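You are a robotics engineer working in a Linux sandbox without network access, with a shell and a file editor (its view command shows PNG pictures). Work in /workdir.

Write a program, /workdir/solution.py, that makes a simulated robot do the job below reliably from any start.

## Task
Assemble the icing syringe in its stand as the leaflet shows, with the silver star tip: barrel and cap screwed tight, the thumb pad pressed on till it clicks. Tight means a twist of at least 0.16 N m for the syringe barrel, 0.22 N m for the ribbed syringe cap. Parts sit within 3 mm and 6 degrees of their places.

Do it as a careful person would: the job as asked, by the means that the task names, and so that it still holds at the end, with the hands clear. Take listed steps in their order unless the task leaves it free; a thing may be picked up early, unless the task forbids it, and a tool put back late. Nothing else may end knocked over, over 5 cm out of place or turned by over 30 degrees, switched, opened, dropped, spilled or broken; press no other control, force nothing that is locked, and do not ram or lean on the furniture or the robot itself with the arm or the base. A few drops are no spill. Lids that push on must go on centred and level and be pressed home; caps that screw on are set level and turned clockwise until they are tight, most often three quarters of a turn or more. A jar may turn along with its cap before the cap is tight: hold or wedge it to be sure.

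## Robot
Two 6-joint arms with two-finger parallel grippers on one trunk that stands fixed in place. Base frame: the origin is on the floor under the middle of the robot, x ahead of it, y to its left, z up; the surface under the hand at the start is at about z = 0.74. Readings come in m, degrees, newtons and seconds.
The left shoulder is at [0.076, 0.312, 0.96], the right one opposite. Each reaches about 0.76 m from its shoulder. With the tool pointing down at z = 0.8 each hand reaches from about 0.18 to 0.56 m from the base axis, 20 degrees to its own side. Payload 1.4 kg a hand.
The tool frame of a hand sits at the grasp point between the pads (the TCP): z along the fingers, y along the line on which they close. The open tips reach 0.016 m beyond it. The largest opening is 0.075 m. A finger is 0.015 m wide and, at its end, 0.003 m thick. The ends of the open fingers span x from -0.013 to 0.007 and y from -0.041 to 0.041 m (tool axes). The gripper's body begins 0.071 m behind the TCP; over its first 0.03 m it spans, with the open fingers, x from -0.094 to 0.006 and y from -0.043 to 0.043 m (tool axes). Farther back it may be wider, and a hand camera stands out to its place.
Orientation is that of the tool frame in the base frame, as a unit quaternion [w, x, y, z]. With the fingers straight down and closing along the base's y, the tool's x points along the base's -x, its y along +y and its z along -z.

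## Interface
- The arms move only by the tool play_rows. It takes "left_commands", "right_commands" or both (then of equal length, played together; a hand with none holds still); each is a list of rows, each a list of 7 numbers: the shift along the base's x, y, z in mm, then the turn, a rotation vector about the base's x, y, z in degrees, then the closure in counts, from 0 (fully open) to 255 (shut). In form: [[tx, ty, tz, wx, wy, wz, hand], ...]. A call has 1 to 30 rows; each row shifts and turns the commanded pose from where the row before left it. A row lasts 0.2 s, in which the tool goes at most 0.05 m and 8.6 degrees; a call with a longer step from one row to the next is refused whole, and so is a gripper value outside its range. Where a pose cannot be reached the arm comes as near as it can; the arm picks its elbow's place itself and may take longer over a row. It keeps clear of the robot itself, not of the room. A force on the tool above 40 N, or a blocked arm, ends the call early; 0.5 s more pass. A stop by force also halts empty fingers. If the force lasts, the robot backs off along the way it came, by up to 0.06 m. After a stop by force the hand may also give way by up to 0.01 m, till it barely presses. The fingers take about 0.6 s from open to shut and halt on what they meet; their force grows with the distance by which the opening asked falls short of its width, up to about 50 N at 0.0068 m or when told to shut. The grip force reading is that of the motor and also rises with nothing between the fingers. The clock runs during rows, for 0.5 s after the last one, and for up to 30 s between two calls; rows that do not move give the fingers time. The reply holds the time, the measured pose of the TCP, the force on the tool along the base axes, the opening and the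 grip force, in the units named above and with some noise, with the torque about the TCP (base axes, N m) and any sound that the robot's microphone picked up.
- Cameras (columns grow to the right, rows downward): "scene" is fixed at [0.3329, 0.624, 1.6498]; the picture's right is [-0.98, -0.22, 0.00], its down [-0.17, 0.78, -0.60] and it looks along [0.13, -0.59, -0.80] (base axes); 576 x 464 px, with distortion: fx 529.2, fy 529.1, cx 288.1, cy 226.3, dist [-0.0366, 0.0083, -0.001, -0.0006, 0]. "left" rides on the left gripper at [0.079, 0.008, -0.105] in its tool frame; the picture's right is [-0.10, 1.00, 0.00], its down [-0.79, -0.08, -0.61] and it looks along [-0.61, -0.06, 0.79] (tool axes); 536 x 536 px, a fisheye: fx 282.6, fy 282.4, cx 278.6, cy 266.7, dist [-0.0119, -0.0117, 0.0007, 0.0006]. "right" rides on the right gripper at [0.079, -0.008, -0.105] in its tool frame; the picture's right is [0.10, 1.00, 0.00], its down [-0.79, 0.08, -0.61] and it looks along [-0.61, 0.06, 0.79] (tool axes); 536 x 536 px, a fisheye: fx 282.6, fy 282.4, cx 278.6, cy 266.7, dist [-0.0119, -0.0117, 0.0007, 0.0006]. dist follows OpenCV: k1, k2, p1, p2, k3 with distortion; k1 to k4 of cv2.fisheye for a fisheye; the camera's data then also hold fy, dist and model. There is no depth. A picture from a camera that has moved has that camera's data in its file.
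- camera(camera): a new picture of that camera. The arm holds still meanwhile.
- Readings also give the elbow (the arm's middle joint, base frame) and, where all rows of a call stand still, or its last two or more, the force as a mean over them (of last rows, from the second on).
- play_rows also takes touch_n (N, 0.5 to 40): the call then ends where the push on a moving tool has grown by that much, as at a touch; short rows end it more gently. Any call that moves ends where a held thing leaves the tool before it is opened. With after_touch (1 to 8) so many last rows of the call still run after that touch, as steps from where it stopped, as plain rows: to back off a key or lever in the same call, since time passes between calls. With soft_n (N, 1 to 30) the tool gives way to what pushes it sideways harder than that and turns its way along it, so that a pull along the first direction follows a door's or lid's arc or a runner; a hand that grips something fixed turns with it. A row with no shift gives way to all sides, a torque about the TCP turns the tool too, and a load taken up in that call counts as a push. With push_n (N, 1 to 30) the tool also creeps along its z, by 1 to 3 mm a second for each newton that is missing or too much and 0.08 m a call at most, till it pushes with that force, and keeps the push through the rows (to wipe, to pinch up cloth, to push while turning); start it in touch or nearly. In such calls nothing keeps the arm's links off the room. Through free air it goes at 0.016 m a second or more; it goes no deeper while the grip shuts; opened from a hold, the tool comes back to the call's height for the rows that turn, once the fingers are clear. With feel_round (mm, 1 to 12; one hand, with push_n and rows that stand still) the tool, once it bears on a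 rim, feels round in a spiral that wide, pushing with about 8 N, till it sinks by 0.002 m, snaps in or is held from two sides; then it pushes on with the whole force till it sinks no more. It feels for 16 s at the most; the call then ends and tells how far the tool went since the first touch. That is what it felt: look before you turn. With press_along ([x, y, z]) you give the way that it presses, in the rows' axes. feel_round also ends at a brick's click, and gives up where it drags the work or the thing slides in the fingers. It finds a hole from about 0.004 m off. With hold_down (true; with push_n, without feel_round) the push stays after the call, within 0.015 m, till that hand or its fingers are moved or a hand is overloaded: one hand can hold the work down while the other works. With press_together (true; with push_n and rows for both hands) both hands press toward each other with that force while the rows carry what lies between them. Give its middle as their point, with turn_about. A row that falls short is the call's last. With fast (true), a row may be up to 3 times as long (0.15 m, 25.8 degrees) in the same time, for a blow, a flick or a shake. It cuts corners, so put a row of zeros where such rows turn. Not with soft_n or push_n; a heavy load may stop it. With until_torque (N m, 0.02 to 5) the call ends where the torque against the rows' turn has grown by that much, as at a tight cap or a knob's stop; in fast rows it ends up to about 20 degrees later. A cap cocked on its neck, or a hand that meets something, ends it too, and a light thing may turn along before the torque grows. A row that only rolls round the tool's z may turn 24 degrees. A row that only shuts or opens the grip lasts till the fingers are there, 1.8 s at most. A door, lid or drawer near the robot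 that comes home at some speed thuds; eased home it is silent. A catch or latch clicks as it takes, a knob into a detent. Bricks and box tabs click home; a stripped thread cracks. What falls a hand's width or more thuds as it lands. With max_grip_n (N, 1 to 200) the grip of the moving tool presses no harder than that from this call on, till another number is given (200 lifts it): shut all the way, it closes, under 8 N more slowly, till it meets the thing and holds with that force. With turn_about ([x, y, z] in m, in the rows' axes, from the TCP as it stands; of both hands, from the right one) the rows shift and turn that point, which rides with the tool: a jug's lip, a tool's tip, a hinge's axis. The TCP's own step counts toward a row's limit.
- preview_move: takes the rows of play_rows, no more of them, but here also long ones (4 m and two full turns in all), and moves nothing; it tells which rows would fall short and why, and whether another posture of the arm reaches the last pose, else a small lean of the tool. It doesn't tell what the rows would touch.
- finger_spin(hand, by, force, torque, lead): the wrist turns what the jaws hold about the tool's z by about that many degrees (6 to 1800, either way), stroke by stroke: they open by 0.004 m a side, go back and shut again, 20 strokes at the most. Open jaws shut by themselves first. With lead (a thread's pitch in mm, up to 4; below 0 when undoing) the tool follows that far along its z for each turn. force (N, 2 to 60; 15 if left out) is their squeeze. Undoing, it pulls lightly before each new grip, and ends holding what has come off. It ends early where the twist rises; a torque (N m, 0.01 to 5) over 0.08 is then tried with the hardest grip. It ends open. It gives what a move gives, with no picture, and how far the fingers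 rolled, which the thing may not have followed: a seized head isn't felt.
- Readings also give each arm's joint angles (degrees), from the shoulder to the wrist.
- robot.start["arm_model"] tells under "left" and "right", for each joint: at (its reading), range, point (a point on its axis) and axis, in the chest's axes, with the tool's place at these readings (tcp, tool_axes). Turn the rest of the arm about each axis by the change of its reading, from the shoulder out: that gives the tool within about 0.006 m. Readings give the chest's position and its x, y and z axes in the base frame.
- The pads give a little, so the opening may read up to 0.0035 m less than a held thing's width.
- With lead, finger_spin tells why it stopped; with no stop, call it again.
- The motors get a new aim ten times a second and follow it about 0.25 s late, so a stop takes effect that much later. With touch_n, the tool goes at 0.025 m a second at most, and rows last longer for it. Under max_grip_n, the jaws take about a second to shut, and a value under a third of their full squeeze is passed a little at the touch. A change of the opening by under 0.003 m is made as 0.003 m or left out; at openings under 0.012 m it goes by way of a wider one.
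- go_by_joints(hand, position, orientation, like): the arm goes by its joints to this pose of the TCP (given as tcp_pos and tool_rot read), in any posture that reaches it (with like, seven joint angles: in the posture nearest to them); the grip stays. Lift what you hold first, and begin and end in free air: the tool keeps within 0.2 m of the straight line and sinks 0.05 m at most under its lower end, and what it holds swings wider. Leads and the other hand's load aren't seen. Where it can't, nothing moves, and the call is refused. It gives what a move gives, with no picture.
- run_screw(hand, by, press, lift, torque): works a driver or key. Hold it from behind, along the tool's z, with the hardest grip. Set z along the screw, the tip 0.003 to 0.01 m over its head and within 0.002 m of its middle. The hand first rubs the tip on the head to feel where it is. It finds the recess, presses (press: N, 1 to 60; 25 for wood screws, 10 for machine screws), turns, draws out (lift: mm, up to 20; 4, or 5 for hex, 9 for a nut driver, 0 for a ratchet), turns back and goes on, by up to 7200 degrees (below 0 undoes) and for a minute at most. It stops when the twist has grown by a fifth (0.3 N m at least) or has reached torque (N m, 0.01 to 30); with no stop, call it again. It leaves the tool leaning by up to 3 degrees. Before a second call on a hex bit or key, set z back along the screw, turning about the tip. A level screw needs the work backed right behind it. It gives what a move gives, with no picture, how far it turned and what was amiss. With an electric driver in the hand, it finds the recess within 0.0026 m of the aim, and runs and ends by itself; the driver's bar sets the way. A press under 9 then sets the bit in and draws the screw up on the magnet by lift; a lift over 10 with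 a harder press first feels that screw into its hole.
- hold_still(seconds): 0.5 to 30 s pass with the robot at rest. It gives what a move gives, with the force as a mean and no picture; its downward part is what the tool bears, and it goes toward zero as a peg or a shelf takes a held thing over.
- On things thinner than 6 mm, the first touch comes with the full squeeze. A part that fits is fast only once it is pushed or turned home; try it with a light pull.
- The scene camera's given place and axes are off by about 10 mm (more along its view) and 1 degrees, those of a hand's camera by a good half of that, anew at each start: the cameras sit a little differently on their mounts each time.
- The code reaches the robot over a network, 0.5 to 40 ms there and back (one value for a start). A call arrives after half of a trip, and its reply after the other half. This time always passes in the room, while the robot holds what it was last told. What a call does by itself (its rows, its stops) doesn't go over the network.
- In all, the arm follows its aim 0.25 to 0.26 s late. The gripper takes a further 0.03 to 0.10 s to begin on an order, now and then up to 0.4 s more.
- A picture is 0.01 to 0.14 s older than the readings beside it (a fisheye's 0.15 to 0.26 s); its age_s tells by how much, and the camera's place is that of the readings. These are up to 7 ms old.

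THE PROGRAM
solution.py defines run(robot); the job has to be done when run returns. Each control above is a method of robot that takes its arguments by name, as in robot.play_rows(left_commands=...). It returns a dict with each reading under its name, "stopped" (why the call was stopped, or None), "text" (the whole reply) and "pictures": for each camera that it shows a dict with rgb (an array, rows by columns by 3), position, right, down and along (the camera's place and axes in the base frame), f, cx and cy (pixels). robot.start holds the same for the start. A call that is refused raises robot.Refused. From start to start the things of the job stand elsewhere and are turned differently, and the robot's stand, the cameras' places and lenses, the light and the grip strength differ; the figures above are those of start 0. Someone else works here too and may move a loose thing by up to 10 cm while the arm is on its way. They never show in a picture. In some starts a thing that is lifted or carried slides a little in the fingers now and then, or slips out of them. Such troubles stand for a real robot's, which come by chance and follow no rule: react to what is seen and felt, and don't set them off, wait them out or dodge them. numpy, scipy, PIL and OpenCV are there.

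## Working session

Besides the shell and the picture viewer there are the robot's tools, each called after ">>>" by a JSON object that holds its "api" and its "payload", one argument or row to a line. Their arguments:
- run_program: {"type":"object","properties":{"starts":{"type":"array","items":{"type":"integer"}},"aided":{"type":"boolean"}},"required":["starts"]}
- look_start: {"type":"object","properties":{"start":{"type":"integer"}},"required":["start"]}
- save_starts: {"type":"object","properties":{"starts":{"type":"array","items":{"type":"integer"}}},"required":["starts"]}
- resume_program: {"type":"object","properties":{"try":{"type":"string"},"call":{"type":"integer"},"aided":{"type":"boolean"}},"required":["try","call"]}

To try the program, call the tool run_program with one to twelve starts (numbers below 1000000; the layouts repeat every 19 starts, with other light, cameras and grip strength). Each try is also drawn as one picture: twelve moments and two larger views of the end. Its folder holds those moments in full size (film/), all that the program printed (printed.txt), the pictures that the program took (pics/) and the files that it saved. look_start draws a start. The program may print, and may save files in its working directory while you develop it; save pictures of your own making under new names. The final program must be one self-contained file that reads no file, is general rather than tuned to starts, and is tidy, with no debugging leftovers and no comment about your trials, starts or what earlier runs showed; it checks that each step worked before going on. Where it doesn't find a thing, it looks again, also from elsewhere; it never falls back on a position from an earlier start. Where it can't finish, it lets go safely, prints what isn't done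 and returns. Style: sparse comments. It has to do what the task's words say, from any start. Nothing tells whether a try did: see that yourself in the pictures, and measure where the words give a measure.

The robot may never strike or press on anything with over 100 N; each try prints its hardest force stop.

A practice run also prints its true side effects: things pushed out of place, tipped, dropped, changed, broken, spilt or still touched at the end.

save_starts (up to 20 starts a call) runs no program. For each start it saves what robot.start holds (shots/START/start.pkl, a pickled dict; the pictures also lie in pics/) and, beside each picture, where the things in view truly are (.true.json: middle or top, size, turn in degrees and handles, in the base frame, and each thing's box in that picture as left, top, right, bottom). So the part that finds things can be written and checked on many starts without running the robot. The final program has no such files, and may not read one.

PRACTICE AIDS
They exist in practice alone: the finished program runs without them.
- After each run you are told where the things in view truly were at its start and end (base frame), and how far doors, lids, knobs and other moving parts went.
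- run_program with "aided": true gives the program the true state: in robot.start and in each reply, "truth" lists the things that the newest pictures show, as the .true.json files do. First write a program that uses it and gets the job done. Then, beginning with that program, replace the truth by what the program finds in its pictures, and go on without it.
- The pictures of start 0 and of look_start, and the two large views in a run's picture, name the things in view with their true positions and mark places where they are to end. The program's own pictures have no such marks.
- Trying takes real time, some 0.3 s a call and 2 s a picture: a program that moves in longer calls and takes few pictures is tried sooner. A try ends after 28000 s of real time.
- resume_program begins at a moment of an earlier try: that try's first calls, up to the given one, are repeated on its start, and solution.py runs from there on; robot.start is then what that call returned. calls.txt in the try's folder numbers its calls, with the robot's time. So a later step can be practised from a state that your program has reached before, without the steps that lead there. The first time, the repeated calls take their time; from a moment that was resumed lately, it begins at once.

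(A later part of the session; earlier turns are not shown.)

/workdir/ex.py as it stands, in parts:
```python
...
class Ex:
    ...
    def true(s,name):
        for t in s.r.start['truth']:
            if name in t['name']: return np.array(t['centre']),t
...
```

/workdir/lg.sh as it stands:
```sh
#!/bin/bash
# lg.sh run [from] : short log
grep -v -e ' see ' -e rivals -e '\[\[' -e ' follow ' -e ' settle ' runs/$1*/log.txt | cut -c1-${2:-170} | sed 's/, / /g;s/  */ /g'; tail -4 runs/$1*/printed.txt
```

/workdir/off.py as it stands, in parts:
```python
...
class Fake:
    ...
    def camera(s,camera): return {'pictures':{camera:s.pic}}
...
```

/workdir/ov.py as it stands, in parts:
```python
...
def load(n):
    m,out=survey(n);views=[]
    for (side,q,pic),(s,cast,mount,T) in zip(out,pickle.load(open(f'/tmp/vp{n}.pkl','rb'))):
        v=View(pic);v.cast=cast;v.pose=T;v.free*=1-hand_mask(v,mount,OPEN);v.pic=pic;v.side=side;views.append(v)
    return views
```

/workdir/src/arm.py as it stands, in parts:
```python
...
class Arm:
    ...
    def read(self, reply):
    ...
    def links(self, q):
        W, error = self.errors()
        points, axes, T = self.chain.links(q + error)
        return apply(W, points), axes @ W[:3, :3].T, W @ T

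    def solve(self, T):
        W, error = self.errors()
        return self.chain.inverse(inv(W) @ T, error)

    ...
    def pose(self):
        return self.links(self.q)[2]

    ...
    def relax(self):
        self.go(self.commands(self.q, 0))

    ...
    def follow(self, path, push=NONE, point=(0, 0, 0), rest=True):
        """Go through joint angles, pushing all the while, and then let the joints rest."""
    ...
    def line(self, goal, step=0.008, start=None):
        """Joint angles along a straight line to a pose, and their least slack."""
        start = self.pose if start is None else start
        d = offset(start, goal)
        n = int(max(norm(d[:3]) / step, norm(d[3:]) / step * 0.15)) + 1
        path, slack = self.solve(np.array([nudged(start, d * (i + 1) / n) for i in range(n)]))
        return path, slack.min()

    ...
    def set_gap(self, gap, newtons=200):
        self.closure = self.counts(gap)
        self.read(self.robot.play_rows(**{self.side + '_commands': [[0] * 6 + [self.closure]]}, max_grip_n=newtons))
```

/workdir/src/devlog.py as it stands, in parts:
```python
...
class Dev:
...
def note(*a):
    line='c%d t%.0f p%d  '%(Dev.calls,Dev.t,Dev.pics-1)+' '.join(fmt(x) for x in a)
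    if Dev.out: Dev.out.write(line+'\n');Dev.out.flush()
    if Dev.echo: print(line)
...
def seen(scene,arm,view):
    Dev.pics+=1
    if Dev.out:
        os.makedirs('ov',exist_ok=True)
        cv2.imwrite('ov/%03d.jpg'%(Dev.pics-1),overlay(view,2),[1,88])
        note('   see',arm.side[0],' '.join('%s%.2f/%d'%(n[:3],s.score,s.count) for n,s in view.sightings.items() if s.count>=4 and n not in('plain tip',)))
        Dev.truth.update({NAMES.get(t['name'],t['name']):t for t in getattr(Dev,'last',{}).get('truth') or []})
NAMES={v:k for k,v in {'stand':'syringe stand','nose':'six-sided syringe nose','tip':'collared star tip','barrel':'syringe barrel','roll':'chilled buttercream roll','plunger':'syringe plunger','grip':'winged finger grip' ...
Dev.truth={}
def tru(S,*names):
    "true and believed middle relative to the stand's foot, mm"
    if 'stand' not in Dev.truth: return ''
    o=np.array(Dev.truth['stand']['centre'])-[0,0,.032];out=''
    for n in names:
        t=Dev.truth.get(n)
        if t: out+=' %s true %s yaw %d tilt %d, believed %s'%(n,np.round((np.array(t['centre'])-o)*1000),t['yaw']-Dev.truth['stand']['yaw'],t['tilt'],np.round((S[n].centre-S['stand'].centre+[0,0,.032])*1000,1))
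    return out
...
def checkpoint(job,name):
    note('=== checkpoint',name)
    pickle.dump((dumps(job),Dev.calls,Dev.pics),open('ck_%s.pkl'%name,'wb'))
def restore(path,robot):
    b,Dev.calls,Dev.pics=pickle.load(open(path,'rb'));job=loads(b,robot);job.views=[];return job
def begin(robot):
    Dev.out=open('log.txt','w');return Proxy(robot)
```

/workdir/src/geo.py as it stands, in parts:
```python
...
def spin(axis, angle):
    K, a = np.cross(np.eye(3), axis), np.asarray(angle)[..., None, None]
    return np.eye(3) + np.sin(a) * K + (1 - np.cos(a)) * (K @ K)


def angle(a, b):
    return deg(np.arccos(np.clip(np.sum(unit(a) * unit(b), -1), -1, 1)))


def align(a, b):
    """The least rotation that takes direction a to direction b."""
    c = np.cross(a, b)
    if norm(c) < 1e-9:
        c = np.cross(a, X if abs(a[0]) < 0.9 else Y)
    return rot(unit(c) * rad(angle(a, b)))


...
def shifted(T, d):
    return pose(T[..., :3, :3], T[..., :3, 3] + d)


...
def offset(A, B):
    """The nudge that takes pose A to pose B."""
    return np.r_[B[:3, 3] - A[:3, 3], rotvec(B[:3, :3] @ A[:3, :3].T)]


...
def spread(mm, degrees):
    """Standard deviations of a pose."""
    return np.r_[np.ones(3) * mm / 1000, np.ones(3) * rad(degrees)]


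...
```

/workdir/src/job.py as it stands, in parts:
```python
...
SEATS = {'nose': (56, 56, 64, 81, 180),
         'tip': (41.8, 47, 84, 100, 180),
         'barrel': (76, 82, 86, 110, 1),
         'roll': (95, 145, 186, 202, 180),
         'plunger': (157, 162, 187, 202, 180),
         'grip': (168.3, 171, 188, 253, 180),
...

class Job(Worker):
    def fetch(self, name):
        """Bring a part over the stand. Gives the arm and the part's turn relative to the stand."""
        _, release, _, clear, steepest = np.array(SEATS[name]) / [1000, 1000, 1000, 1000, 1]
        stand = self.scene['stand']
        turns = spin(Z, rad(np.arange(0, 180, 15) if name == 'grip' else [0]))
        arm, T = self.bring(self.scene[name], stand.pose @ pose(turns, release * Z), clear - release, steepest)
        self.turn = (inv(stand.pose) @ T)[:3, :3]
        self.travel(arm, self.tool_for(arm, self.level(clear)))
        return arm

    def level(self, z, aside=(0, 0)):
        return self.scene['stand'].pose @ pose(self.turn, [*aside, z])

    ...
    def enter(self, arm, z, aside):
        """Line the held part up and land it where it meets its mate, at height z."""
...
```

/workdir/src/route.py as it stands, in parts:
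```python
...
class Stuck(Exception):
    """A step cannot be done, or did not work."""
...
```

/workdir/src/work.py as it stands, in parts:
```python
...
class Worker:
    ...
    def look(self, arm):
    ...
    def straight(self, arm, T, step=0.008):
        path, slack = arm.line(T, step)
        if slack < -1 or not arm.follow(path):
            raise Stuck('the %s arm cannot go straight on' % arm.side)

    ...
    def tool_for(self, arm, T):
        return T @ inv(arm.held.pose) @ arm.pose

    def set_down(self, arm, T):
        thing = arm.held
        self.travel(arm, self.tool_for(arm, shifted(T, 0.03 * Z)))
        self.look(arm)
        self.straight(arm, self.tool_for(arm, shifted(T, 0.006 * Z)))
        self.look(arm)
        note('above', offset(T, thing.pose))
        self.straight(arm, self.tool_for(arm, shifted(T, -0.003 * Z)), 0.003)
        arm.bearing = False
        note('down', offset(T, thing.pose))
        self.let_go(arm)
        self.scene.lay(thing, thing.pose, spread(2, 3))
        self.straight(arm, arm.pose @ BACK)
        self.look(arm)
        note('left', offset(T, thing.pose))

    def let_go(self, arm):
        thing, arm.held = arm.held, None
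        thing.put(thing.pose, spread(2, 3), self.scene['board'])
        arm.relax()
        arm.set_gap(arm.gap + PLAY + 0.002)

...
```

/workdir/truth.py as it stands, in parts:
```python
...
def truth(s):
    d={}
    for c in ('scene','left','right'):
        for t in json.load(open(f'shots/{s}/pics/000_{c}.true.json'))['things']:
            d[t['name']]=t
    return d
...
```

View /workdir/v/a.png

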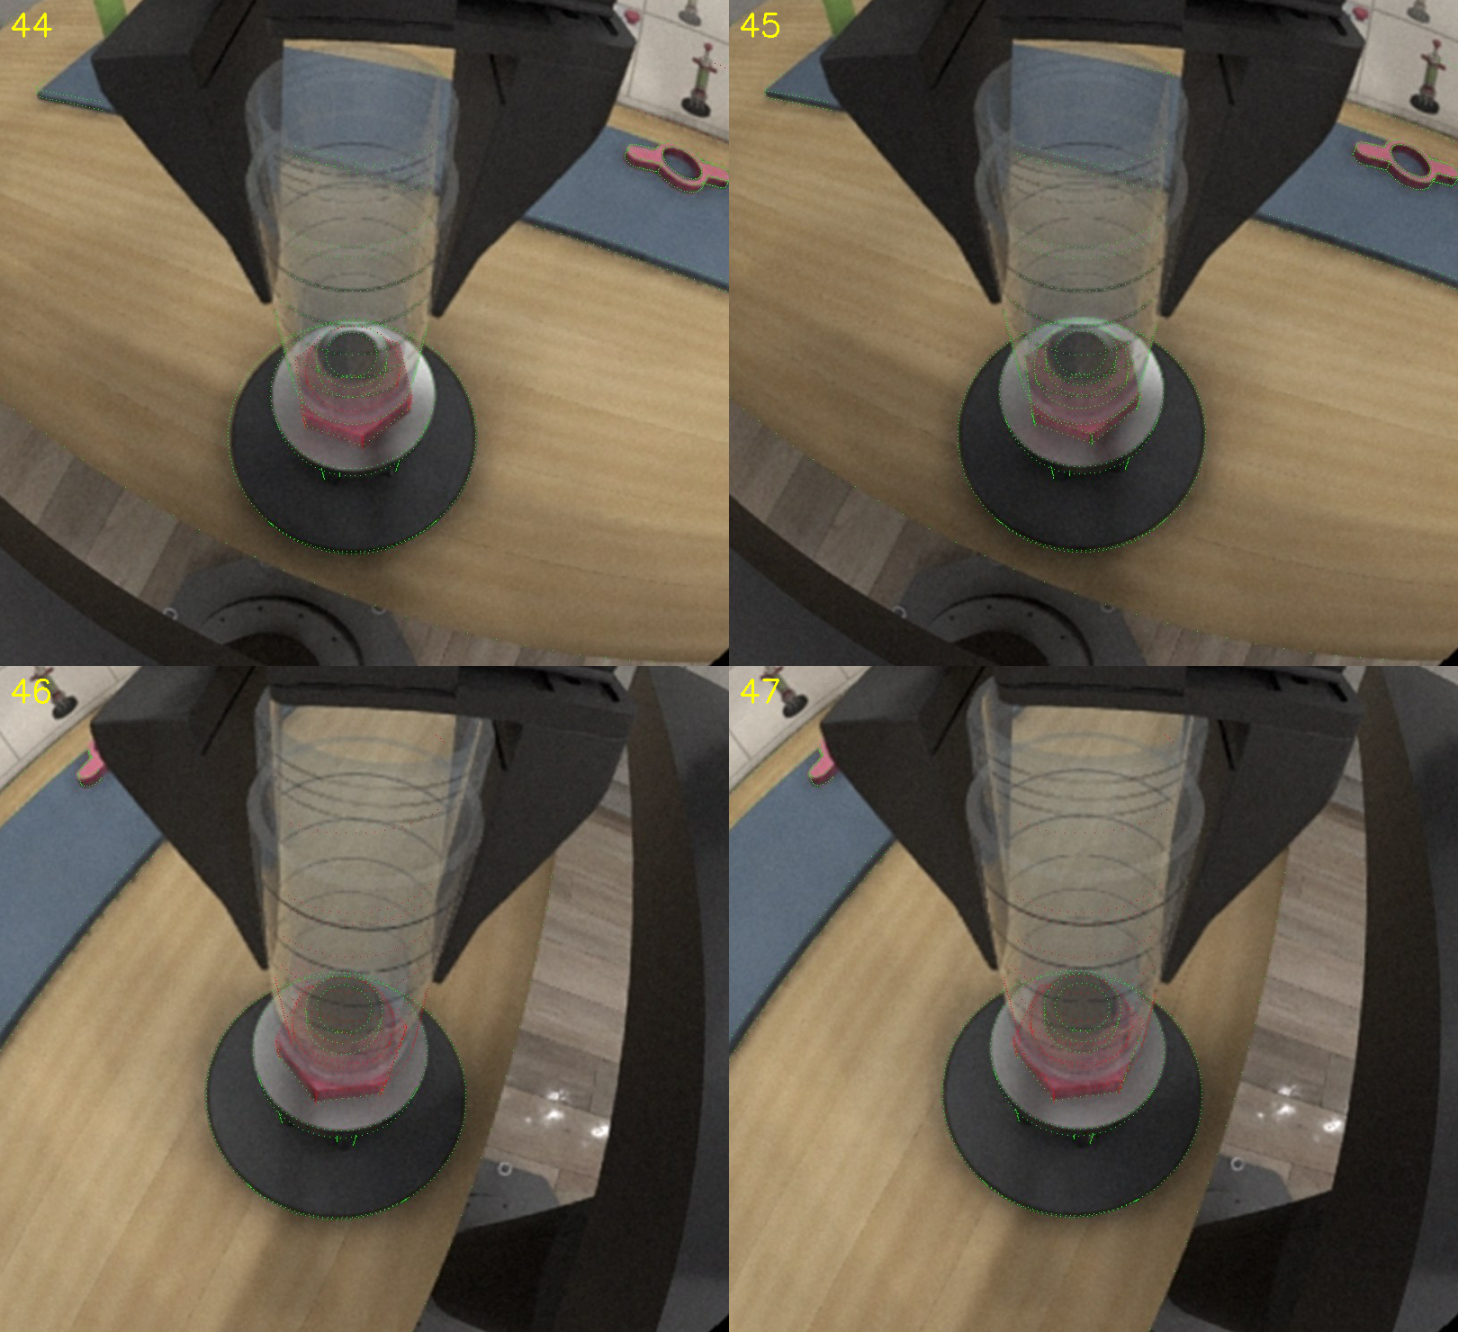

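```bash
cd /workdir && python - <<'E'
import json,glob
for t in json.load(open('shots/1/pics/'+[f for f in __import__('os').listdir('shots/1/pics') if 'scene.true' in f][0])):
    print({k:v for k,v in t.items() if k in('name','size','handles')})
E
cat > solution.py <<'E'
import sys,os
os.environ['OMP_NUM_THREADS']=os.environ['OPENBLAS_NUM_THREADS']='1'
sys.path[:0]=['/workdir/src']
from devlog import *
from job import *
def run(robot):
    robot=begin(robot)
    w=restore('/workdir/runs/026_start1/ck_onnose.pkl',robot);w.__class__=Job
    arm=w.scene.arms[1];b=w.scene['barrel'];S=w.scene['stand']
    H=inv(S.pose)@arm.pose
    def turn(a0,a1,push):
        n=int(abs(a1-a0)/5)+1
        T=S.pose@pose(spin(Z,rad(np.linspace(a0,a1,n+1)[1:])))@H
        path,sl=arm.solve(T)
        arm.follow(path,np.r_[-push*Z,0,0,0],(0,0,0),rest=False)
        note('turn',a1,'slack',sl.min(),'q6',deg(arm.q[5]),'lag6',deg(arm.q[5]-path[-1,5]),'off',offset(T[-1],arm.pose),'tq',arm.reply['right_wrist_torque'],'truth' in arm.reply and len(arm.reply['truth'] or []))
    def peek():
        r=robot.camera(camera='right');note([(t['name'][-6:],t['centre'],t['yaw'],t['tilt']) for t in r['truth'] if t['name'][-4:] in('rrel','nose','tand')])
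    a=0
    for k in range(4):
        for a1 in range(a-30,-61,-30):
            turn(a,a1,2);a=a1
            if k and a1%60==0 or a1==-60: peek()
        arm.relax();arm.set_gap(0.06)
        turn(a,120,0);a=120;arm.relax()
        arm.set_gap(0,20);peek()
E
```

```text
Traceback (most recent call last):
  File "<stdin>", line 3, in <module>
AttributeError: 'str' object has no attribute 'items'
```

>>> {"api": "resume_program", "payload": {
  "try": "runs/026_start1",
  "call": 140,
  "aided": true
}}

```text
start 1: the program ran to its end; ended at 336 s after 58 calls; force stops 0; side effects: syringe barrel is still touched; picture: runs/027_start1/film.png
truly, at the start (base frame, m): syringe stand middle [0.507, 0.015, 0.782], turned -179.0 degrees; six-sided syringe nose middle [0.573, 0.199, 0.765], turned 12.0 degrees; collared star tip middle [0.477, 0.221, 0.776], turned 9.0 degrees; chilled buttercream roll middle [0.562, 0.369, 0.781], turned -111.0 degrees; syringe plunger middle [0.515, -0.355, 0.792], turned 176.0 degrees; winged finger grip middle [0.559, -0.204, 0.754], turned -79.0 degrees; syringe barrel middle [0.46, 0.32, 0.772], turned 109.0 degrees; ribbed syringe cap middle [0.522, -0.3, 0.758], turned -90.0 degrees; thumb pad middle [0.59, -0.324, 0.76], turned -45.0 degrees; collared plain tip middle [0.522, 0.237, 0.781], turned -90.0 degrees
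truly, at the end (base frame, m): syringe stand middle [0.276, -0.026, 0.772], turned 121.0 degrees; six-sided syringe nose middle [0.276, -0.026, 0.811], turned -61.0 degrees; collared star tip middle [0.276, -0.026, 0.809], turned -139.0 degrees; chilled buttercream roll middle [0.562, 0.369, 0.781], turned -111.0 degrees; syringe plunger middle [0.515, -0.355, 0.792], turned 176.0 degrees; winged finger grip middle [0.559, -0.204, 0.754], turned -79.0 degrees; syringe barrel middle [0.277, -0.026, 0.876], turned -167.0 degrees; ribbed syringe cap middle [0.522, -0.3, 0.758], turned -90.0 degrees; thumb pad middle [0.59, -0.324, 0.76], turned -45.0 degrees; syringe parts board middle [0.522, 0.0, 0.763], turned -90.0 degrees; collared plain tip middle [0.522, 0.237, 0.78], turned -90.0 degrees
```

```bash
cd /workdir && grep -v -e ' see ' -e follow runs/027*/log.txt | cut -c1-230 | sed "s/, /,/g"; tail -3 runs/027*/printed.txt; python - <<'E'
import json,glob
d=json.load(open(glob.glob('shots/1/pics/*scene.true.json')[0]))
print(list(d))
for t in list(d.values())[-1] if isinstance(list(d.values())[-1],list) else d['things']:
    print({k:v for k,v in t.items() if k in('name','size')})
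E
```

```text
c141 t244 p45  turn -30 slack 29.67 q6 -58.8 lag6 0.5087 off [1.0 -0.2 1.0 | -0.1 -0.5 0.6] tq [0.0,0.08,0.13] 11
c142 t246 p45  turn -60 slack 29.55 q6 -87.5 lag6 0.948 off [1.5 -0.4 0.6 | 0.1 -0.3 0.8] tq [0.05,0.04,0.07] 11
c143 t246 p45  [(' stand',[0.276,-0.026,0.772],121.0,0),('e nose',[0.276,-0.026,0.811],-61.0,0),('barrel',[0.276,-0.026,0.881],9.0,0)]
c147 t257 p45  turn 120 slack 28.48 q6 77.3 lag6 -0.3519 off [-0.3 1.6 0.5 | 0.2 0.1 -0.3] tq [-0.03,0.0,-0.03] 11
c150 t259 p45  [(' stand',[0.276,-0.026,0.772],121.0,0),('e nose',[0.276,-0.026,0.811],-61.0,1),('barrel',[0.277,-0.025,0.881],10.0,1)]
c151 t261 p45  turn 90 slack 29.57 q6 50 lag6 0.6794 off [0.1 -0.7 -0.9 | -0.0 -0.1 0.7] tq [0.02,-0.08,0.11] 11
c152 t263 p45  turn 60 slack 28.63 q6 22.6 lag6 0.511 off [0.4 0.2 -1.0 | -0.4 0.1 0.6] tq [0.02,-0.02,0.06] 11
c153 t263 p45  [(' stand',[0.276,-0.026,0.772],121.0,0),('e nose',[0.277,-0.026,0.811],-61.0,1),('barrel',[0.278,-0.025,0.881],-49.0,1)]
c154 t266 p45  turn 30 slack 28.48 q6 -4.001 lag6 0.6735 off [1.3 0.1 -1.2 | 0.2 -0.3 0.6] tq [-0.05,-0.01,0.11] 11
c155 t268 p45  turn 0 slack 28.66 q6 -31 lag6 0.5974 off [1.8 -0.0 -1.6 | -0.1 -0.3 0.6] tq [0.04,0.01,0.09] 11
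c156 t268 p45  [(' stand',[0.276,-0.026,0.772],121.0,0),('e nose',[0.277,-0.026,0.811],-61.0,1),('barrel',[0.278,-0.026,0.88],-109.0,1)]
c157 t270 p45  turn -30 slack 29.67 q6 -58.6 lag6 0.7082 off [1.8 -0.6 -2.4 | -0.1 -0.4 0.7] tq [0.03,-0.01,0.05] 11
c158 t272 p45  turn -60 slack 29.55 q6 -87.7 lag6 0.7496 off [1.8 -0.6 -2.8 | -0.2 -0.5 0.7] tq [-0.02,-0.01,0.07] 11
c159 t272 p45  [(' stand',[0.276,-0.026,0.772],121.0,0),('e nose',[0.277,-0.026,0.811],-61.0,1),('barrel',[0.277,-0.027,0.879],-169.0,1)]
c163 t282 p45  turn 120 slack 28.48 q6 77.41 lag6 -0.2483 off [0.2 1.6 0.6 | 0.3 0.2 -0.3] tq [-0.05,0.03,-0.04] 11
c166 t284 p45  [(' stand',[0.276,-0.026,0.772],121.0,0),('e nose',[0.277,-0.026,0.811],-60.0,1),('barrel',[0.277,-0.025,0.879],-169.0,1)]
c167 t287 p45  turn 90 slack 29.57 q6 49.7 lag6 0.386 off [0.3 -0.5 -0.6 | -0.2 -0.2 0.5] tq [0.03,-0.02,0.13] 11
c168 t289 p45  turn 60 slack 28.63 q6 22.7 lag6 0.6156 off [-0.0 0.1 -1.0 | -0.0 0.0 0.7] tq [0.04,-0.06,0.09] 11
c169 t289 p45  [(' stand',[0.276,-0.026,0.772],121.0,0),('e nose',[0.276,-0.026,0.811],-61.0,1),('barrel',[0.277,-0.025,0.879],132.0,1)]
c170 t291 p45  turn 30 slack 28.48 q6 -4.202 lag6 0.4724 off [1.0 -0.3 -1.3 | -0.4 -0.1 0.5] tq [0.01,0.02,0.07] 11
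c171 t293 p45  turn 0 slack 28.66 q6 -31.1 lag6 0.4965 off [1.1 -0.1 -1.5 | 0.1 -0.7 0.6] tq [0.04,0.03,0.06] 11
c172 t293 p45  [(' stand',[0.276,-0.026,0.772],121.0,0),('e nose',[0.276,-0.026,0.811],-61.0,1),('barrel',[0.277,-0.026,0.878],72.0,1)]
c173 t295 p45  turn -30 slack 29.67 q6 -58.5 lag6 0.8094 off [1.7 -0.3 -1.6 | -0.0 -0.4 0.8] tq [0.04,-0.02,0.05] 11
c174 t298 p45  turn -60 slack 29.55 q6 -87.79 lag6 0.6547 off [1.6 -0.3 -2.2 | -0.1 -0.6 0.7] tq [0.03,-0.09,0.05] 11
c175 t298 p45  [(' stand',[0.276,-0.026,0.772],121.0,0),('e nose',[0.276,-0.026,0.811],-61.0,1),('barrel',[0.277,-0.026,0.878],12.0,1)]
c179 t308 p45  turn 120 slack 28.48 q6 77.3 lag6 -0.3524 off [-1.5 0.9 0.5 | 0.2 0.1 -0.2] tq [-0.07,0.0,-0.08] 11
c182 t310 p45  [(' stand',[0.276,-0.026,0.772],121.0,0),('e nose',[0.276,-0.026,0.811],-61.0,0),('barrel',[0.276,-0.026,0.878],12.0,0)]
c183 t313 p45  turn 90 slack 29.57 q6 49.7 lag6 0.3854 off [0.0 -0.4 -0.6 | -0.1 0.0 0.4] tq [-0.03,-0.02,0.09] 11
c184 t315 p45  turn 60 slack 28.63 q6 22.6 lag6 0.5147 off [0.3 0.4 -1.2 | -0.1 0.2 0.5] tq [0.06,-0.04,0.05] 11
c185 t315 p45  [(' stand',[0.276,-0.026,0.772],121.0,0),('e nose',[0.276,-0.026,0.811],-61.0,1),('barrel',[0.277,-0.025,0.878],-47.0,1)]
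c186 t317 p45  turn 30 slack 28.48 q6 -4.198 lag6 0.4767 off [0.9 0.6 -1.7 | -0.1 -0.3 0.6] tq [0.1,0.01,0.1] 11
c187 t319 p45  turn 0 slack 28.66 q6 -31.09 lag6 0.4997 off [1.9 0.5 -1.3 | 0.1 -0.4 0.5] tq [0.03,0.02,0.08] 11
c188 t319 p45  [(' stand',[0.276,-0.026,0.772],121.0,0),('e nose',[0.277,-0.026,0.811],-61.0,1),('barrel',[0.277,-0.025,0.877],-107.0,1)]
c189 t321 p45  turn -30 slack 29.67 q6 -58.7 lag6 0.608 off [1.8 0.1 -1.9 | 0.3 -0.6 0.5] tq [0.0,-0.02,0.1] 11
c190 t324 p45  turn -60 slack 29.55 q6 -87.9 lag6 0.5437 off [2.1 -0.3 -2.5 | 0.1 -0.6 0.4] tq [0.02,0.0,0.05] 11
c191 t324 p45  [(' stand',[0.276,-0.026,0.772],121.0,0),('e nose',[0.277,-0.026,0.811],-61.0,1),('barrel',[0.278,-0.026,0.877],-167.0,1)]
c195 t334 p45  turn 120 slack 28.48 q6 77.41 lag6 -0.248 off [-1.1 1.3 0.5 | 0.4 0.1 -0.2] tq [-0.02,-0.04,-0.06] 11
c198 t336 p45  [(' stand',[0.276,-0.026,0.772],121.0,0),('e nose',[0.276,-0.026,0.811],-61.0,0),('barrel',[0.277,-0.026,0.876],-167.0,0)]
['time_s', 'things']
{'name': 'syringe stand', 'size': [0.12, 0.12, 0.064]}
{'name': 'six-sided syringe nose', 'size': [0.04, 0.046, 0.03]}
{'name': 'collared star tip', 'size': [0.024, 0.024, 0.053]}
{'name': 'chilled buttercream roll', 'size': [0.032, 0.032, 0.062]}
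{'name': 'syringe plunger', 'size': [0.033, 0.033, 0.084]}
{'name': 'winged finger grip', 'size': [0.106, 0.051, 0.009]}
{'name': 'syringe barrel', 'size': [0.044, 0.044, 0.112]}
{'name': 'ribbed syringe cap', 'size': [0.049, 0.049, 0.017]}
{'name': 'thumb pad', 'size': [0.032, 0.032, 0.02]}
{'name': 'collared plain tip', 'size': [0.024, 0.024, 0.053]}
```

```bash
cd /workdir && cat > solution.py <<'E'
import sys,os
os.environ['OMP_NUM_THREADS']=os.environ['OPENBLAS_NUM_THREADS']='1'
sys.path[:0]=['/workdir/src']
from devlog import *
from job import *
def run(robot):
    robot=begin(robot)
    w=restore('/workdir/runs/026_start1/ck_onnose.pkl',robot);w.__class__=Job;Dev.calls=198
    arm=w.scene.arms[1];b=w.scene['barrel'];S=w.scene['stand']
    H=inv(S.pose)@arm.pose
    arm.read(robot.start);arm.relax()
    def st(r): return ' '.join('%s z%d y%d t%d'%(t['name'][-4:],t['centre'][2]*1000,t['yaw'],t['tilt']) for t in r['truth'] if t['name'][-4:] in('rrel','nose','tand'))
    def turn(a0,a1,push):
        n=int(abs(a1-a0)/5)+1
        T=S.pose@pose(spin(Z,rad(np.linspace(a0,a1,n+1)[1:])))@H
        path,sl=arm.solve(T)
        arm.follow(path,np.r_[-push*Z,0,0,0],(0,0,0),rest=False)
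        lag=deg(arm.q[5]-path[-1,5])
        note('turn',a1,'lag6 %.1f'%lag,'off',offset(T[-1],arm.pose),'tq',arm.reply['right_wrist_torque'][2],st(arm.reply))
        return lag
    a=120
    for k in range(5):
        for a1 in range(a-20,-61,-20):
            lag=turn(a,a1,2);a=a1
            if lag>3: break
        if lag>3: break
        arm.relax();arm.set_gap(0.06)
        turn(a,120,0);a=120;arm.relax()
        arm.set_gap(0,20)
    arm.relax();arm.set_gap(0.06);note(st(robot.camera(camera='right')))
E
```

```text
(no output)
```

>>> {"api": "resume_program", "payload": {
  "try": "runs/027_start1",
  "call": 198,
  "aided": true
}}

```text
start 1: the program ran to its end; ended at 407 s after 41 calls; force stops 0; side effects: none; picture: runs/028_start1/film.png
truly, at the start (base frame, m): syringe stand middle [0.507, 0.015, 0.782], turned -179.0 degrees; six-sided syringe nose middle [0.573, 0.199, 0.765], turned 12.0 degrees; collared star tip middle [0.477, 0.221, 0.776], turned 9.0 degrees; chilled buttercream roll middle [0.562, 0.369, 0.781], turned -111.0 degrees; syringe plunger middle [0.515, -0.355, 0.792], turned 176.0 degrees; winged finger grip middle [0.559, -0.204, 0.754], turned -79.0 degrees; syringe barrel middle [0.46, 0.32, 0.772], turned 109.0 degrees; ribbed syringe cap middle [0.522, -0.3, 0.758], turned -90.0 degrees; thumb pad middle [0.59, -0.324, 0.76], turned -45.0 degrees; collared plain tip middle [0.522, 0.237, 0.781], turned -90.0 degrees
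truly, at the end (base frame, m): syringe stand middle [0.276, -0.026, 0.772], turned 120.0 degrees; six-sided syringe nose middle [0.276, -0.026, 0.811], turned -61.0 degrees; collared star tip middle [0.276, -0.026, 0.808], turned -140.0 degrees; chilled buttercream roll middle [0.562, 0.369, 0.781], turned -111.0 degrees; syringe plunger middle [0.515, -0.355, 0.792], turned 176.0 degrees; winged finger grip middle [0.559, -0.204, 0.754], turned -79.0 degrees; syringe barrel middle [0.276, -0.026, 0.872], turned 67.0 degrees; ribbed syringe cap middle [0.522, -0.3, 0.758], turned -90.0 degrees; thumb pad middle [0.59, -0.324, 0.76], turned -45.0 degrees; syringe parts board middle [0.522, 0.0, 0.763], turned -90.0 degrees; collared plain tip middle [0.522, 0.237, 0.78], turned -90.0 degrees
```

```bash
cd /workdir && grep -v -e ' see ' -e follow runs/028*/log.txt | cut -c1-230 | sed "s/, /,/g"; tail -3 runs/028*/printed.txt
```

```text
c200 t339 p45  turn 100 lag6 0.4 off [-0.4 -0.0 -0.4 | -0.1 -0.1 0.5] tq 0.08 tand z772 y121 t0 nose z811 y-61 t1 rrel z876 y174 t1
c201 t341 p45  turn 80 lag6 0.7 off [0.1 -0.2 -0.7 | 0.0 0.1 0.6] tq 0.08 tand z772 y121 t0 nose z811 y-61 t1 rrel z876 y154 t1
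c202 t343 p45  turn 60 lag6 0.6 off [0.4 -0.0 -1.2 | -0.3 0.1 0.7] tq 0.1 tand z772 y121 t0 nose z811 y-61 t1 rrel z876 y134 t1
c203 t344 p45  turn 40 lag6 0.3 off [0.5 1.0 -1.4 | -0.1 -0.1 0.4] tq 0.06 tand z772 y121 t0 nose z811 y-61 t1 rrel z876 y114 t1
c204 t346 p45  turn 20 lag6 0.5 off [0.9 0.5 -1.1 | 0.3 -0.4 0.5] tq 0.1 tand z772 y121 t0 nose z811 y-61 t1 rrel z876 y94 t1
c205 t348 p45  turn 0 lag6 0.4 off [1.4 0.4 -1.5 | 0.4 -0.3 0.3] tq 0.09 tand z772 y121 t0 nose z811 y-61 t1 rrel z876 y74 t1
c206 t350 p45  turn -20 lag6 0.3 off [1.9 0.5 -1.6 | -0.1 -0.6 0.4] tq 0.1 tand z772 y121 t0 nose z811 y-61 t1 rrel z875 y54 t1
c207 t351 p45  turn -40 lag6 0.4 off [1.6 0.5 -1.9 | 0.3 -0.4 0.4] tq 0.07 tand z772 y121 t0 nose z811 y-61 t1 rrel z875 y34 t1
c208 t353 p45  turn -60 lag6 0.3 off [2.1 0.2 -2.2 | -0.1 -0.5 0.3] tq 0.09 tand z772 y121 t0 nose z811 y-61 t1 rrel z875 y14 t1
c212 t363 p45  turn 120 lag6 -0.3 off [-0.3 0.5 1.4 | 0.3 0.1 -0.3] tq -0.04 tand z772 y121 t0 nose z811 y-61 t0 rrel z875 y14 t0
c215 t367 p45  turn 100 lag6 0.4 off [0.2 -0.6 0.1 | -0.2 0.0 0.4] tq 0.09 tand z772 y121 t0 nose z811 y-61 t1 rrel z875 y-5 t1
c216 t369 p45  turn 80 lag6 0.5 off [0.0 -0.4 -0.1 | -0.2 0.0 0.5] tq 0.07 tand z772 y121 t0 nose z811 y-61 t1 rrel z875 y-25 t1
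c217 t371 p45  turn 60 lag6 0.5 off [-0.2 -0.5 -0.3 | -0.2 0.0 0.6] tq 0.09 tand z772 y121 t0 nose z811 y-61 t1 rrel z875 y-45 t1
c218 t372 p45  turn 40 lag6 0.4 off [-0.1 0.0 -0.7 | 0.0 -0.2 0.5] tq 0.08 tand z772 y121 t0 nose z811 y-61 t1 rrel z874 y-65 t1
c219 t374 p45  turn 20 lag6 0.3 off [0.5 0.7 -0.0 | -0.1 -0.2 0.4] tq 0.07 tand z772 y121 t0 nose z811 y-61 t1 rrel z874 y-85 t1
c220 t376 p45  turn 0 lag6 0.4 off [0.7 0.4 -0.5 | 0.2 -0.3 0.4] tq 0.08 tand z772 y121 t0 nose z811 y-61 t1 rrel z874 y-105 t1
c221 t378 p45  turn -20 lag6 0.7 off [1.2 0.5 -0.9 | 0.1 -0.1 0.7] tq 0.1 tand z772 y121 t0 nose z811 y-61 t1 rrel z874 y-125 t1
c222 t379 p45  turn -40 lag6 0.2 off [1.0 -0.0 -1.5 | 0.1 -0.8 0.4] tq 0.13 tand z772 y121 t0 nose z811 y-61 t1 rrel z874 y-145 t1
c223 t381 p45  turn -60 lag6 0.4 off [1.3 0.6 -1.5 | 0.2 -0.3 0.3] tq 0.09 tand z772 y121 t0 nose z811 y-61 t1 rrel z874 y-165 t1
c227 t391 p45  turn 120 lag6 -0.3 off [-0.9 0.2 -0.7 | 0.2 0.2 -0.2] tq -0.08 tand z772 y121 t0 nose z811 y-61 t0 rrel z873 y-165 t0
c230 t395 p45  turn 100 lag6 0.7 off [-0.3 -1.1 -1.6 | -0.3 0.1 0.7] tq 0.09 tand z772 y121 t0 nose z811 y-61 t1 rrel z873 y176 t1
c231 t397 p45  turn 80 lag6 0.4 off [-0.4 -0.7 -1.7 | -0.3 0.2 0.4] tq 0.09 tand z772 y121 t0 nose z811 y-61 t1 rrel z873 y156 t1
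c232 t399 p45  turn 60 lag6 0.3 off [-0.6 -0.5 -2.0 | -0.2 0.2 0.4] tq 0.1 tand z772 y121 t0 nose z811 y-61 t1 rrel z873 y136 t1
c233 t400 p45  turn 40 lag6 0.2 off [-0.6 -0.2 -2.3 | -0.4 -0.2 0.4] tq 0.08 tand z772 y121 t0 nose z811 y-61 t1 rrel z873 y116 t1
c234 t402 p45  turn 20 lag6 0.3 off [0.1 1.2 -2.0 | 0.2 -0.0 0.4] tq 0.08 tand z772 y121 t0 nose z811 y-61 t1 rrel z873 y96 t1
c235 t404 p45  turn 0 lag6 1.4 off [0.9 0.8 -2.5 | -0.0 -0.5 1.7] tq 0.29 tand z772 y121 t0 nose z811 y-61 t1 rrel z873 y77 t1
c236 t406 p45  turn -20 lag6 3.1 off [2.9 0.1 -2.8 | -0.2 -1.3 3.5] tq 0.62 tand z772 y120 t0 nose z811 y-62 t1 rrel z873 y66 t1
c239 t407 p45  tand z772 y120 t0 nose z811 y-61 t0 rrel z872 y67 t0
```

```bash
cd /workdir
python - <<'E'
s=open('/workdir/solution.py').read()
s=s[:s.index("    a=120\n")].replace('Dev.calls=198','Dev.calls=239')+'''    turn(-17,60,0);arm.relax();a=60
    for g in (10,15,25,35,50):
        arm.set_gap(0,g);note('grip',g,arm.reply['right_grasp_force'])
        for a1 in (a-6,a-12,a-20):
            turn(a,a1,2);a=a1
        arm.relax()
'''
open('/workdir/solution.py','w').write(s)
E
```

```text
(no output)
```

>>> {"api": "resume_program", "payload": {
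  "try": "runs/028_start1",
  "call": 239,
  "aided": true
}}

```text
start 1: the program ran to its end; ended at 439 s after 28 calls; force stops 0; side effects: syringe barrel is still touched; picture: runs/029_start1/film.png
truly, at the start (base frame, m): syringe stand middle [0.507, 0.015, 0.782], turned -179.0 degrees; six-sided syringe nose middle [0.573, 0.199, 0.765], turned 12.0 degrees; collared star tip middle [0.477, 0.221, 0.776], turned 9.0 degrees; chilled buttercream roll middle [0.562, 0.369, 0.781], turned -111.0 degrees; syringe plunger middle [0.515, -0.355, 0.792], turned 176.0 degrees; winged finger grip middle [0.559, -0.204, 0.754], turned -79.0 degrees; syringe barrel middle [0.46, 0.32, 0.772], turned 109.0 degrees; ribbed syringe cap middle [0.522, -0.3, 0.758], turned -90.0 degrees; thumb pad middle [0.59, -0.324, 0.76], turned -45.0 degrees; collared plain tip middle [0.522, 0.237, 0.781], turned -90.0 degrees
truly, at the end (base frame, m): syringe stand middle [0.273, -0.026, 0.772], turned 102.0 degrees; six-sided syringe nose middle [0.274, -0.026, 0.811], turned -80.0 degrees; collared star tip middle [0.273, -0.026, 0.809], turned -159.0 degrees; chilled buttercream roll middle [0.562, 0.369, 0.781], turned -111.0 degrees; syringe plunger middle [0.515, -0.355, 0.792], turned 176.0 degrees; winged finger grip middle [0.559, -0.204, 0.754], turned -79.0 degrees; syringe barrel middle [0.274, -0.026, 0.872], turned 48.0 degrees; ribbed syringe cap middle [0.522, -0.3, 0.758], turned -90.0 degrees; thumb pad middle [0.59, -0.324, 0.76], turned -45.0 degrees; syringe parts board middle [0.522, 0.0, 0.763], turned -90.0 degrees; collared plain tip middle [0.522, 0.237, 0.78], turned -90.0 degrees
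```

```bash
cd /workdir && grep -v -e ' see ' -e follow runs/029*/log.txt | cut -c1-230 | sed "s/, /,/g"; tail -3 runs/029*/printed.txt
```

```text
c241 t412 p45  turn 60 lag6 -0.4 off [-0.4 2.7 -0.5 | 0.6 0.3 -0.4] tq -0.08 tand z772 y120 t0 nose z812 y-58 t1 rrel z873 y142 t1
c243 t414 p45  grip 10 13
c244 t415 p45  turn 54 lag6 0.4 off [1.2 1.3 -1.2 | 0.2 -0.5 0.5] tq 0.07 tand z772 y120 t0 nose z812 y-61 t1 rrel z873 y138 t1
c245 t416 p45  turn 48 lag6 0.4 off [1.0 2.0 -1.9 | 0.2 -0.0 0.5] tq 0.09 tand z772 y120 t0 nose z811 y-61 t1 rrel z873 y132 t1
c246 t417 p45  turn 40 lag6 0.4 off [2.1 1.8 -1.1 | 0.4 -0.3 0.3] tq 0.09 tand z772 y120 t0 nose z811 y-61 t1 rrel z873 y124 t1
c248 t419 p45  grip 15 12.8
c249 t420 p45  turn 34 lag6 0.6 off [1.8 1.3 -1.4 | 0.3 -0.2 0.6] tq 0.05 tand z772 y120 t0 nose z811 y-61 t1 rrel z873 y118 t1
c250 t421 p45  turn 28 lag6 0.5 off [1.7 1.3 -1.6 | 0.0 -0.4 0.5] tq 0.1 tand z772 y120 t0 nose z811 y-61 t1 rrel z873 y112 t1
c251 t422 p45  turn 20 lag6 0.5 off [1.8 1.0 -1.9 | 0.2 -0.3 0.5] tq 0.11 tand z772 y120 t0 nose z811 y-61 t1 rrel z873 y104 t1
c253 t424 p45  grip 25 24.2
c254 t425 p45  turn 14 lag6 0.4 off [2.3 0.8 -1.8 | 0.3 -0.3 0.2] tq 0.1 tand z772 y120 t0 nose z811 y-61 t1 rrel z873 y98 t1
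c255 t426 p45  turn 8 lag6 0.8 off [2.5 0.1 -2.2 | 0.2 -0.5 0.7] tq 0.13 tand z772 y120 t0 nose z811 y-61 t1 rrel z873 y92 t1
c256 t428 p45  turn 0 lag6 1.3 off [3.2 0.9 -2.3 | 0.4 -0.6 1.2] tq 0.18 tand z772 y120 t0 nose z811 y-61 t1 rrel z873 y85 t1
c258 t429 p45  grip 35 30.2
c259 t431 p45  turn -6 lag6 1.6 off [2.3 0.0 -2.2 | 0.1 -0.6 1.6] tq 0.27 tand z772 y120 t0 nose z811 y-61 t0 rrel z872 y79 t0
c260 t432 p45  turn -12 lag6 2.0 off [2.4 -0.4 -2.2 | -0.0 -0.5 2.0] tq 0.34 tand z772 y120 t0 nose z811 y-61 t0 rrel z872 y73 t1
c261 t433 p45  turn -20 lag6 2.8 off [3.3 0.2 -2.6 | 0.1 -0.7 2.9] tq 0.56 tand z772 y120 t0 nose z811 y-61 t0 rrel z872 y66 t0
c263 t435 p45  grip 50 49.9
c264 t436 p45  turn -26 lag6 4.0 off [2.5 -0.8 -2.7 | 0.2 -0.8 4.2] tq 0.7 tand z772 y116 t0 nose z811 y-66 t0 rrel z872 y62 t0
c265 t437 p45  turn -32 lag6 4.1 off [1.6 -0.5 -2.8 | -0.0 -0.7 4.3] tq 0.71 tand z772 y110 t0 nose z811 y-72 t0 rrel z872 y56 t0
c266 t438 p45  turn -40 lag6 3.9 off [0.4 -0.7 -2.7 | 0.1 -0.7 4.2] tq 0.68 tand z772 y102 t0 nose z811 y-80 t0 rrel z872 y48 t0
```

```bash
cd /workdir
cat > solution.py <<'E'
import sys,os
os.environ['OMP_NUM_THREADS']=os.environ['OPENBLAS_NUM_THREADS']='1'
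sys.path[:0]=['/workdir/src']
from devlog import *
from job import *
def run(robot):
    robot=begin(robot)
    w=restore('/workdir/runs/025_start1/ck_overbarrel.pkl',robot);w.__class__=Job
    arm=w.scene.arms[1];b=w.scene['barrel'];S=w.scene['stand']
    def st(): return ' '.join('%s %s y%d t%d'%(t['name'][-4:],np.round(np.array(t['centre'])*1000-[276,-26,740]).astype(int),t['yaw'],t['tilt']) for t in Dev.last['truth'] if t['name'][-4:] in('rrel','nose'))
    for off in (0.0045,0.0035,0.0025,0.0015):
        w.enter(arm,0.086,(off,0));note('off',off,'landed',st())
        H=inv(S.pose)@arm.pose
        T=shifted(arm.pose,-0.002*Z);arm.follow(arm.line(T)[0],np.r_[-3*Z,0,0,0],rest=False);note('pushed',st(),arm.force)
        c=pose(p=b.pose[:3,3])
        T=c@pose(spin(Z,rad(-np.arange(5,41,5))))@inv(c)@arm.pose
        arm.follow(arm.solve(T)[0],np.r_[-3*Z,0,0,0],rest=False);note('turned',st(),arm.force)
        arm.relax()
        w.straight(arm,shifted(arm.pose,0.005*Z));note('lifted',st())
        w.look(arm)
        if [t for t in Dev.last['truth'] if t['name'][-4:]=='nose'][0]['centre'][2]>0.813: break
        w.straight(arm,shifted(arm.pose,0.008*Z))
E
```

```text
(no output)
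```

>>> {"api": "resume_program", "payload": {
  "try": "runs/025_start1",
  "call": 132,
  "aided": true
}}

```text
start 1: the program ran to its end; ended at 248 s after 14 calls; force stops 0; side effects: syringe barrel is still touched; picture: runs/030_start1/film.png
truly, at the start (base frame, m): syringe stand middle [0.507, 0.015, 0.782], turned -179.0 degrees; six-sided syringe nose middle [0.573, 0.199, 0.765], turned 12.0 degrees; collared star tip middle [0.477, 0.221, 0.776], turned 9.0 degrees; chilled buttercream roll middle [0.562, 0.369, 0.781], turned -111.0 degrees; syringe plunger middle [0.515, -0.355, 0.792], turned 176.0 degrees; winged finger grip middle [0.559, -0.204, 0.754], turned -79.0 degrees; syringe barrel middle [0.46, 0.32, 0.772], turned 109.0 degrees; ribbed syringe cap middle [0.522, -0.3, 0.758], turned -90.0 degrees; thumb pad middle [0.59, -0.324, 0.76], turned -45.0 degrees; collared plain tip middle [0.522, 0.237, 0.781], turned -90.0 degrees
truly, at the end (base frame, m): syringe stand middle [0.276, -0.026, 0.772], turned 121.0 degrees; six-sided syringe nose middle [0.277, -0.026, 0.815], turned -60.0 degrees; collared star tip middle [0.277, -0.026, 0.812], turned -139.0 degrees; chilled buttercream roll middle [0.562, 0.369, 0.781], turned -111.0 degrees; syringe plunger middle [0.515, -0.355, 0.792], turned 176.0 degrees; winged finger grip middle [0.559, -0.204, 0.754], turned -79.0 degrees; syringe barrel middle [0.277, -0.027, 0.885], turned 29.0 degrees; ribbed syringe cap middle [0.522, -0.3, 0.758], turned -90.0 degrees; thumb pad middle [0.59, -0.324, 0.76], turned -45.0 degrees; syringe parts board middle [0.522, 0.0, 0.763], turned -90.0 degrees; collared plain tip middle [0.522, 0.237, 0.78], turned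 -90.0 degrees
```

```bash
cd /workdir && ./lg.sh 030
```

```text
c133 t0 p42 before [-3.4 0.1 22.1 | -0.4 0.3 -0.1] barrel true [ -2. 1. 163.] yaw -53 tilt 1 believed [ -2.9 0.9 164.1]
c135 t237 p43 before [3.3 -0.6 8.4 | 1.2 -1.1 0.3] barrel true [ 3. -1. 150.] yaw -52 tilt 1 believed [ 2.2 -1.4 150.4]
c141 t243 p43 landed [2.2 -4.2 -0.4 | 0.1 -0.1 -0.0]
c141 t243 p43 off 0.0045 landed nose [ 0 0 71] y-59 t0 rrel [ 3 -4 142] y68 t0
c142 t244 p43 pushed nose [ 0 0 71] y-59 t0 rrel [ 3 -4 142] y68 t0 [2.8 1.8 6.6]
c143 t246 p43 turned nose [ 1 0 71] y-60 t0 rrel [ 1 -1 141] y29 t0 [2.2 3.4 1.8]
c145 t248 p43 lifted nose [ 1 0 75] y-60 t0 rrel [ 1 -1 145] y29 t0
```

```bash
cd /workdir
python - <<'E'
s=open('/workdir/src/job.py').read()
s=s.replace("'barrel': (76, 82, 86, 110, 1)","'barrel': (76, 85, 86, 110, 1)")
s+='''
    def turn_to(self, arm, roll, z, newtons=0):
        """Turn the hand about the stand's axis until its last joint is at the given angle. Gives the twist felt."""
        stand, by = self.scene['stand'].pose, roll - arm.q[5]
        path = []
        for _ in range(3):
            t = np.linspace(0, 1, int(abs(by) / rad(6)) + 2)[1:]
            path = arm.solve(stand @ pose(spin(Z, by * t), np.outer(t, (z - self.hold[2, 3]) * Z)) @ self.hold)[0]
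            by += roll - path[-1, 5]
        self.hold = inv(stand) @ arm.links(path[-1])[2]
        if not arm.follow(path, np.r_[-newtons * Z, 0, 0, 0], rest=not newtons):
            raise Stuck('the %s hand was stopped while turning' % arm.side)
        return arm.reply[arm.side + '_wrist_torque'][2], by

    def screw(self, arm):
        thing, stand = arm.held, self.scene['stand']
        seat, start = np.array(SEATS[thing.name][:2]) / 1000
        self.hold = inv(stand.pose) @ self.tool_for(arm, self.level(start))
        top, turned, twists = self.hold[2, 3], 0, []
        while turned < 4.2 * 2 * np.pi:
            while arm.q[5] > rad(-100):
                twist, by = self.turn_to(arm, max(arm.q[5] - rad(36), rad(-108)), top - PITCH * turned / 2 / np.pi, 2.5)
                turned -= by
                twists.append(twist)
                rise = twist - np.median(twists)
                note('turned', deg(turned), twist, rise, offset(stand.pose @ self.hold, arm.pose), tru(self.scene, thing.name))
                if rise > 0.33:
                    self.let_go(arm)
                    thing.put(self.level(start - PITCH * turned / 2 / np.pi), spread(1, 1), stand)
                    return turned
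            self.let_go(arm, thing)
            thing.put(self.level(start - PITCH * turned / 2 / np.pi), spread(np.array([0.5, 0.5, 1]), 1), stand)
            self.hold = pose(align(self.hold[:3, 2], -Z) @ self.hold[:3, :3], self.hold[2, 3] * Z)
            self.turn_to(arm, rad(108), self.hold[2, 3])
            self.look(arm)
            note('regrip', offset(stand.pose @ self.hold, arm.pose), tru(self.scene, thing.name))
            arm.set_gap(0, 20)
'''
s=s.replace("\n\nclass Job","\nPITCH = 0.003\n\n\nclass Job")
s=s.replace("self.let_go(arm)\n                    thing.put","self.let_go(arm, thing)\n                    thing.put")
open('/workdir/src/job.py','w').write(s)
s=open('/workdir/src/work.py').read()
s=s.replace('''    def let_go(self, arm):
        thing, arm.held = arm.held, None
''','''    def let_go(self, arm, thing=None):
        thing, arm.held = thing or arm.held, None
''')
open('/workdir/src/work.py','w').write(s)
E
cat > solution.py <<'E'
import sys,os
os.environ['OMP_NUM_THREADS']=os.environ['OPENBLAS_NUM_THREADS']='1'
sys.path[:0]=['/workdir/src']
from devlog import *
from job import *
def run(robot):
    robot=begin(robot)
    w=restore('/workdir/runs/025_start1/ck_overbarrel.pkl',robot);w.__class__=Job
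    arm=w.scene.arms[1]
    w.enter(arm,0.086,(0,0))
    w.screw(arm)
    w.straight(arm,arm.pose@pose(p=[0,0,-0.075]))
    w.look(arm);note(tru(w.scene,'barrel'))
    checkpoint(w,'barrel')
    arm=w.fetch('roll');checkpoint(w,'overroll')
    w.look(arm);note(tru(w.scene,'roll'))
E
python - <<'E'
s=open('/workdir/src/devlog.py').read()
s=s.replace('''    if 'stand' not in Dev.truth''','''    Dev.truth.update({NAMES.get(t['name'],t['name']):t for t in getattr(Dev,'last',{}).get('truth') or []})
    if 'stand' not in Dev.truth''')
s=s.replace("np.round((S[n].centre-S['stand'].centre+[0,0,.032])*1000,1))","np.round((S[n].centre-S['stand'].centre+[0,0,.032])*1000,1).tolist())")
open('/workdir/src/devlog.py','w').write(s)
E
```

```text
(no output)
```

>>> {"api": "resume_program", "payload": {
  "try": "runs/025_start1",
  "call": 132,
  "aided": true
}}

```text
start 1: the program ran to its end; ended at 515 s after 183 calls; force stops 0; side effects: syringe cream is still touched; picture: runs/031_start1/film.png
truly, at the start (base frame, m): syringe stand middle [0.507, 0.015, 0.782], turned -179.0 degrees; six-sided syringe nose middle [0.573, 0.199, 0.765], turned 12.0 degrees; collared star tip middle [0.477, 0.221, 0.776], turned 9.0 degrees; chilled buttercream roll middle [0.562, 0.369, 0.781], turned -111.0 degrees; syringe plunger middle [0.515, -0.355, 0.792], turned 176.0 degrees; winged finger grip middle [0.559, -0.204, 0.754], turned -79.0 degrees; syringe barrel middle [0.46, 0.32, 0.772], turned 109.0 degrees; ribbed syringe cap middle [0.522, -0.3, 0.758], turned -90.0 degrees; thumb pad middle [0.59, -0.324, 0.76], turned -45.0 degrees; collared plain tip middle [0.522, 0.237, 0.781], turned -90.0 degrees
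truly, at the end (base frame, m): syringe stand middle [0.276, -0.026, 0.772], turned 121.0 degrees; six-sided syringe nose middle [0.276, -0.026, 0.811], turned -61.0 degrees; collared star tip middle [0.276, -0.026, 0.808], turned -146.0 degrees; chilled buttercream roll middle [0.273, -0.029, 0.97], turned -97.0 degrees; syringe plunger middle [0.515, -0.355, 0.792], turned 176.0 degrees; winged finger grip middle [0.559, -0.204, 0.754], turned -79.0 degrees; syringe barrel middle [0.276, -0.026, 0.872], turned 66.0 degrees; ribbed syringe cap middle [0.522, -0.3, 0.758], turned -90.0 degrees; thumb pad middle [0.59, -0.324, 0.76], turned -45.0 degrees; syringe parts board middle [0.522, 0.0, 0.763], turned -90.0 degrees; collared plain tip middle [0.522, 0.237, 0.78], turned -90.0 degrees
```

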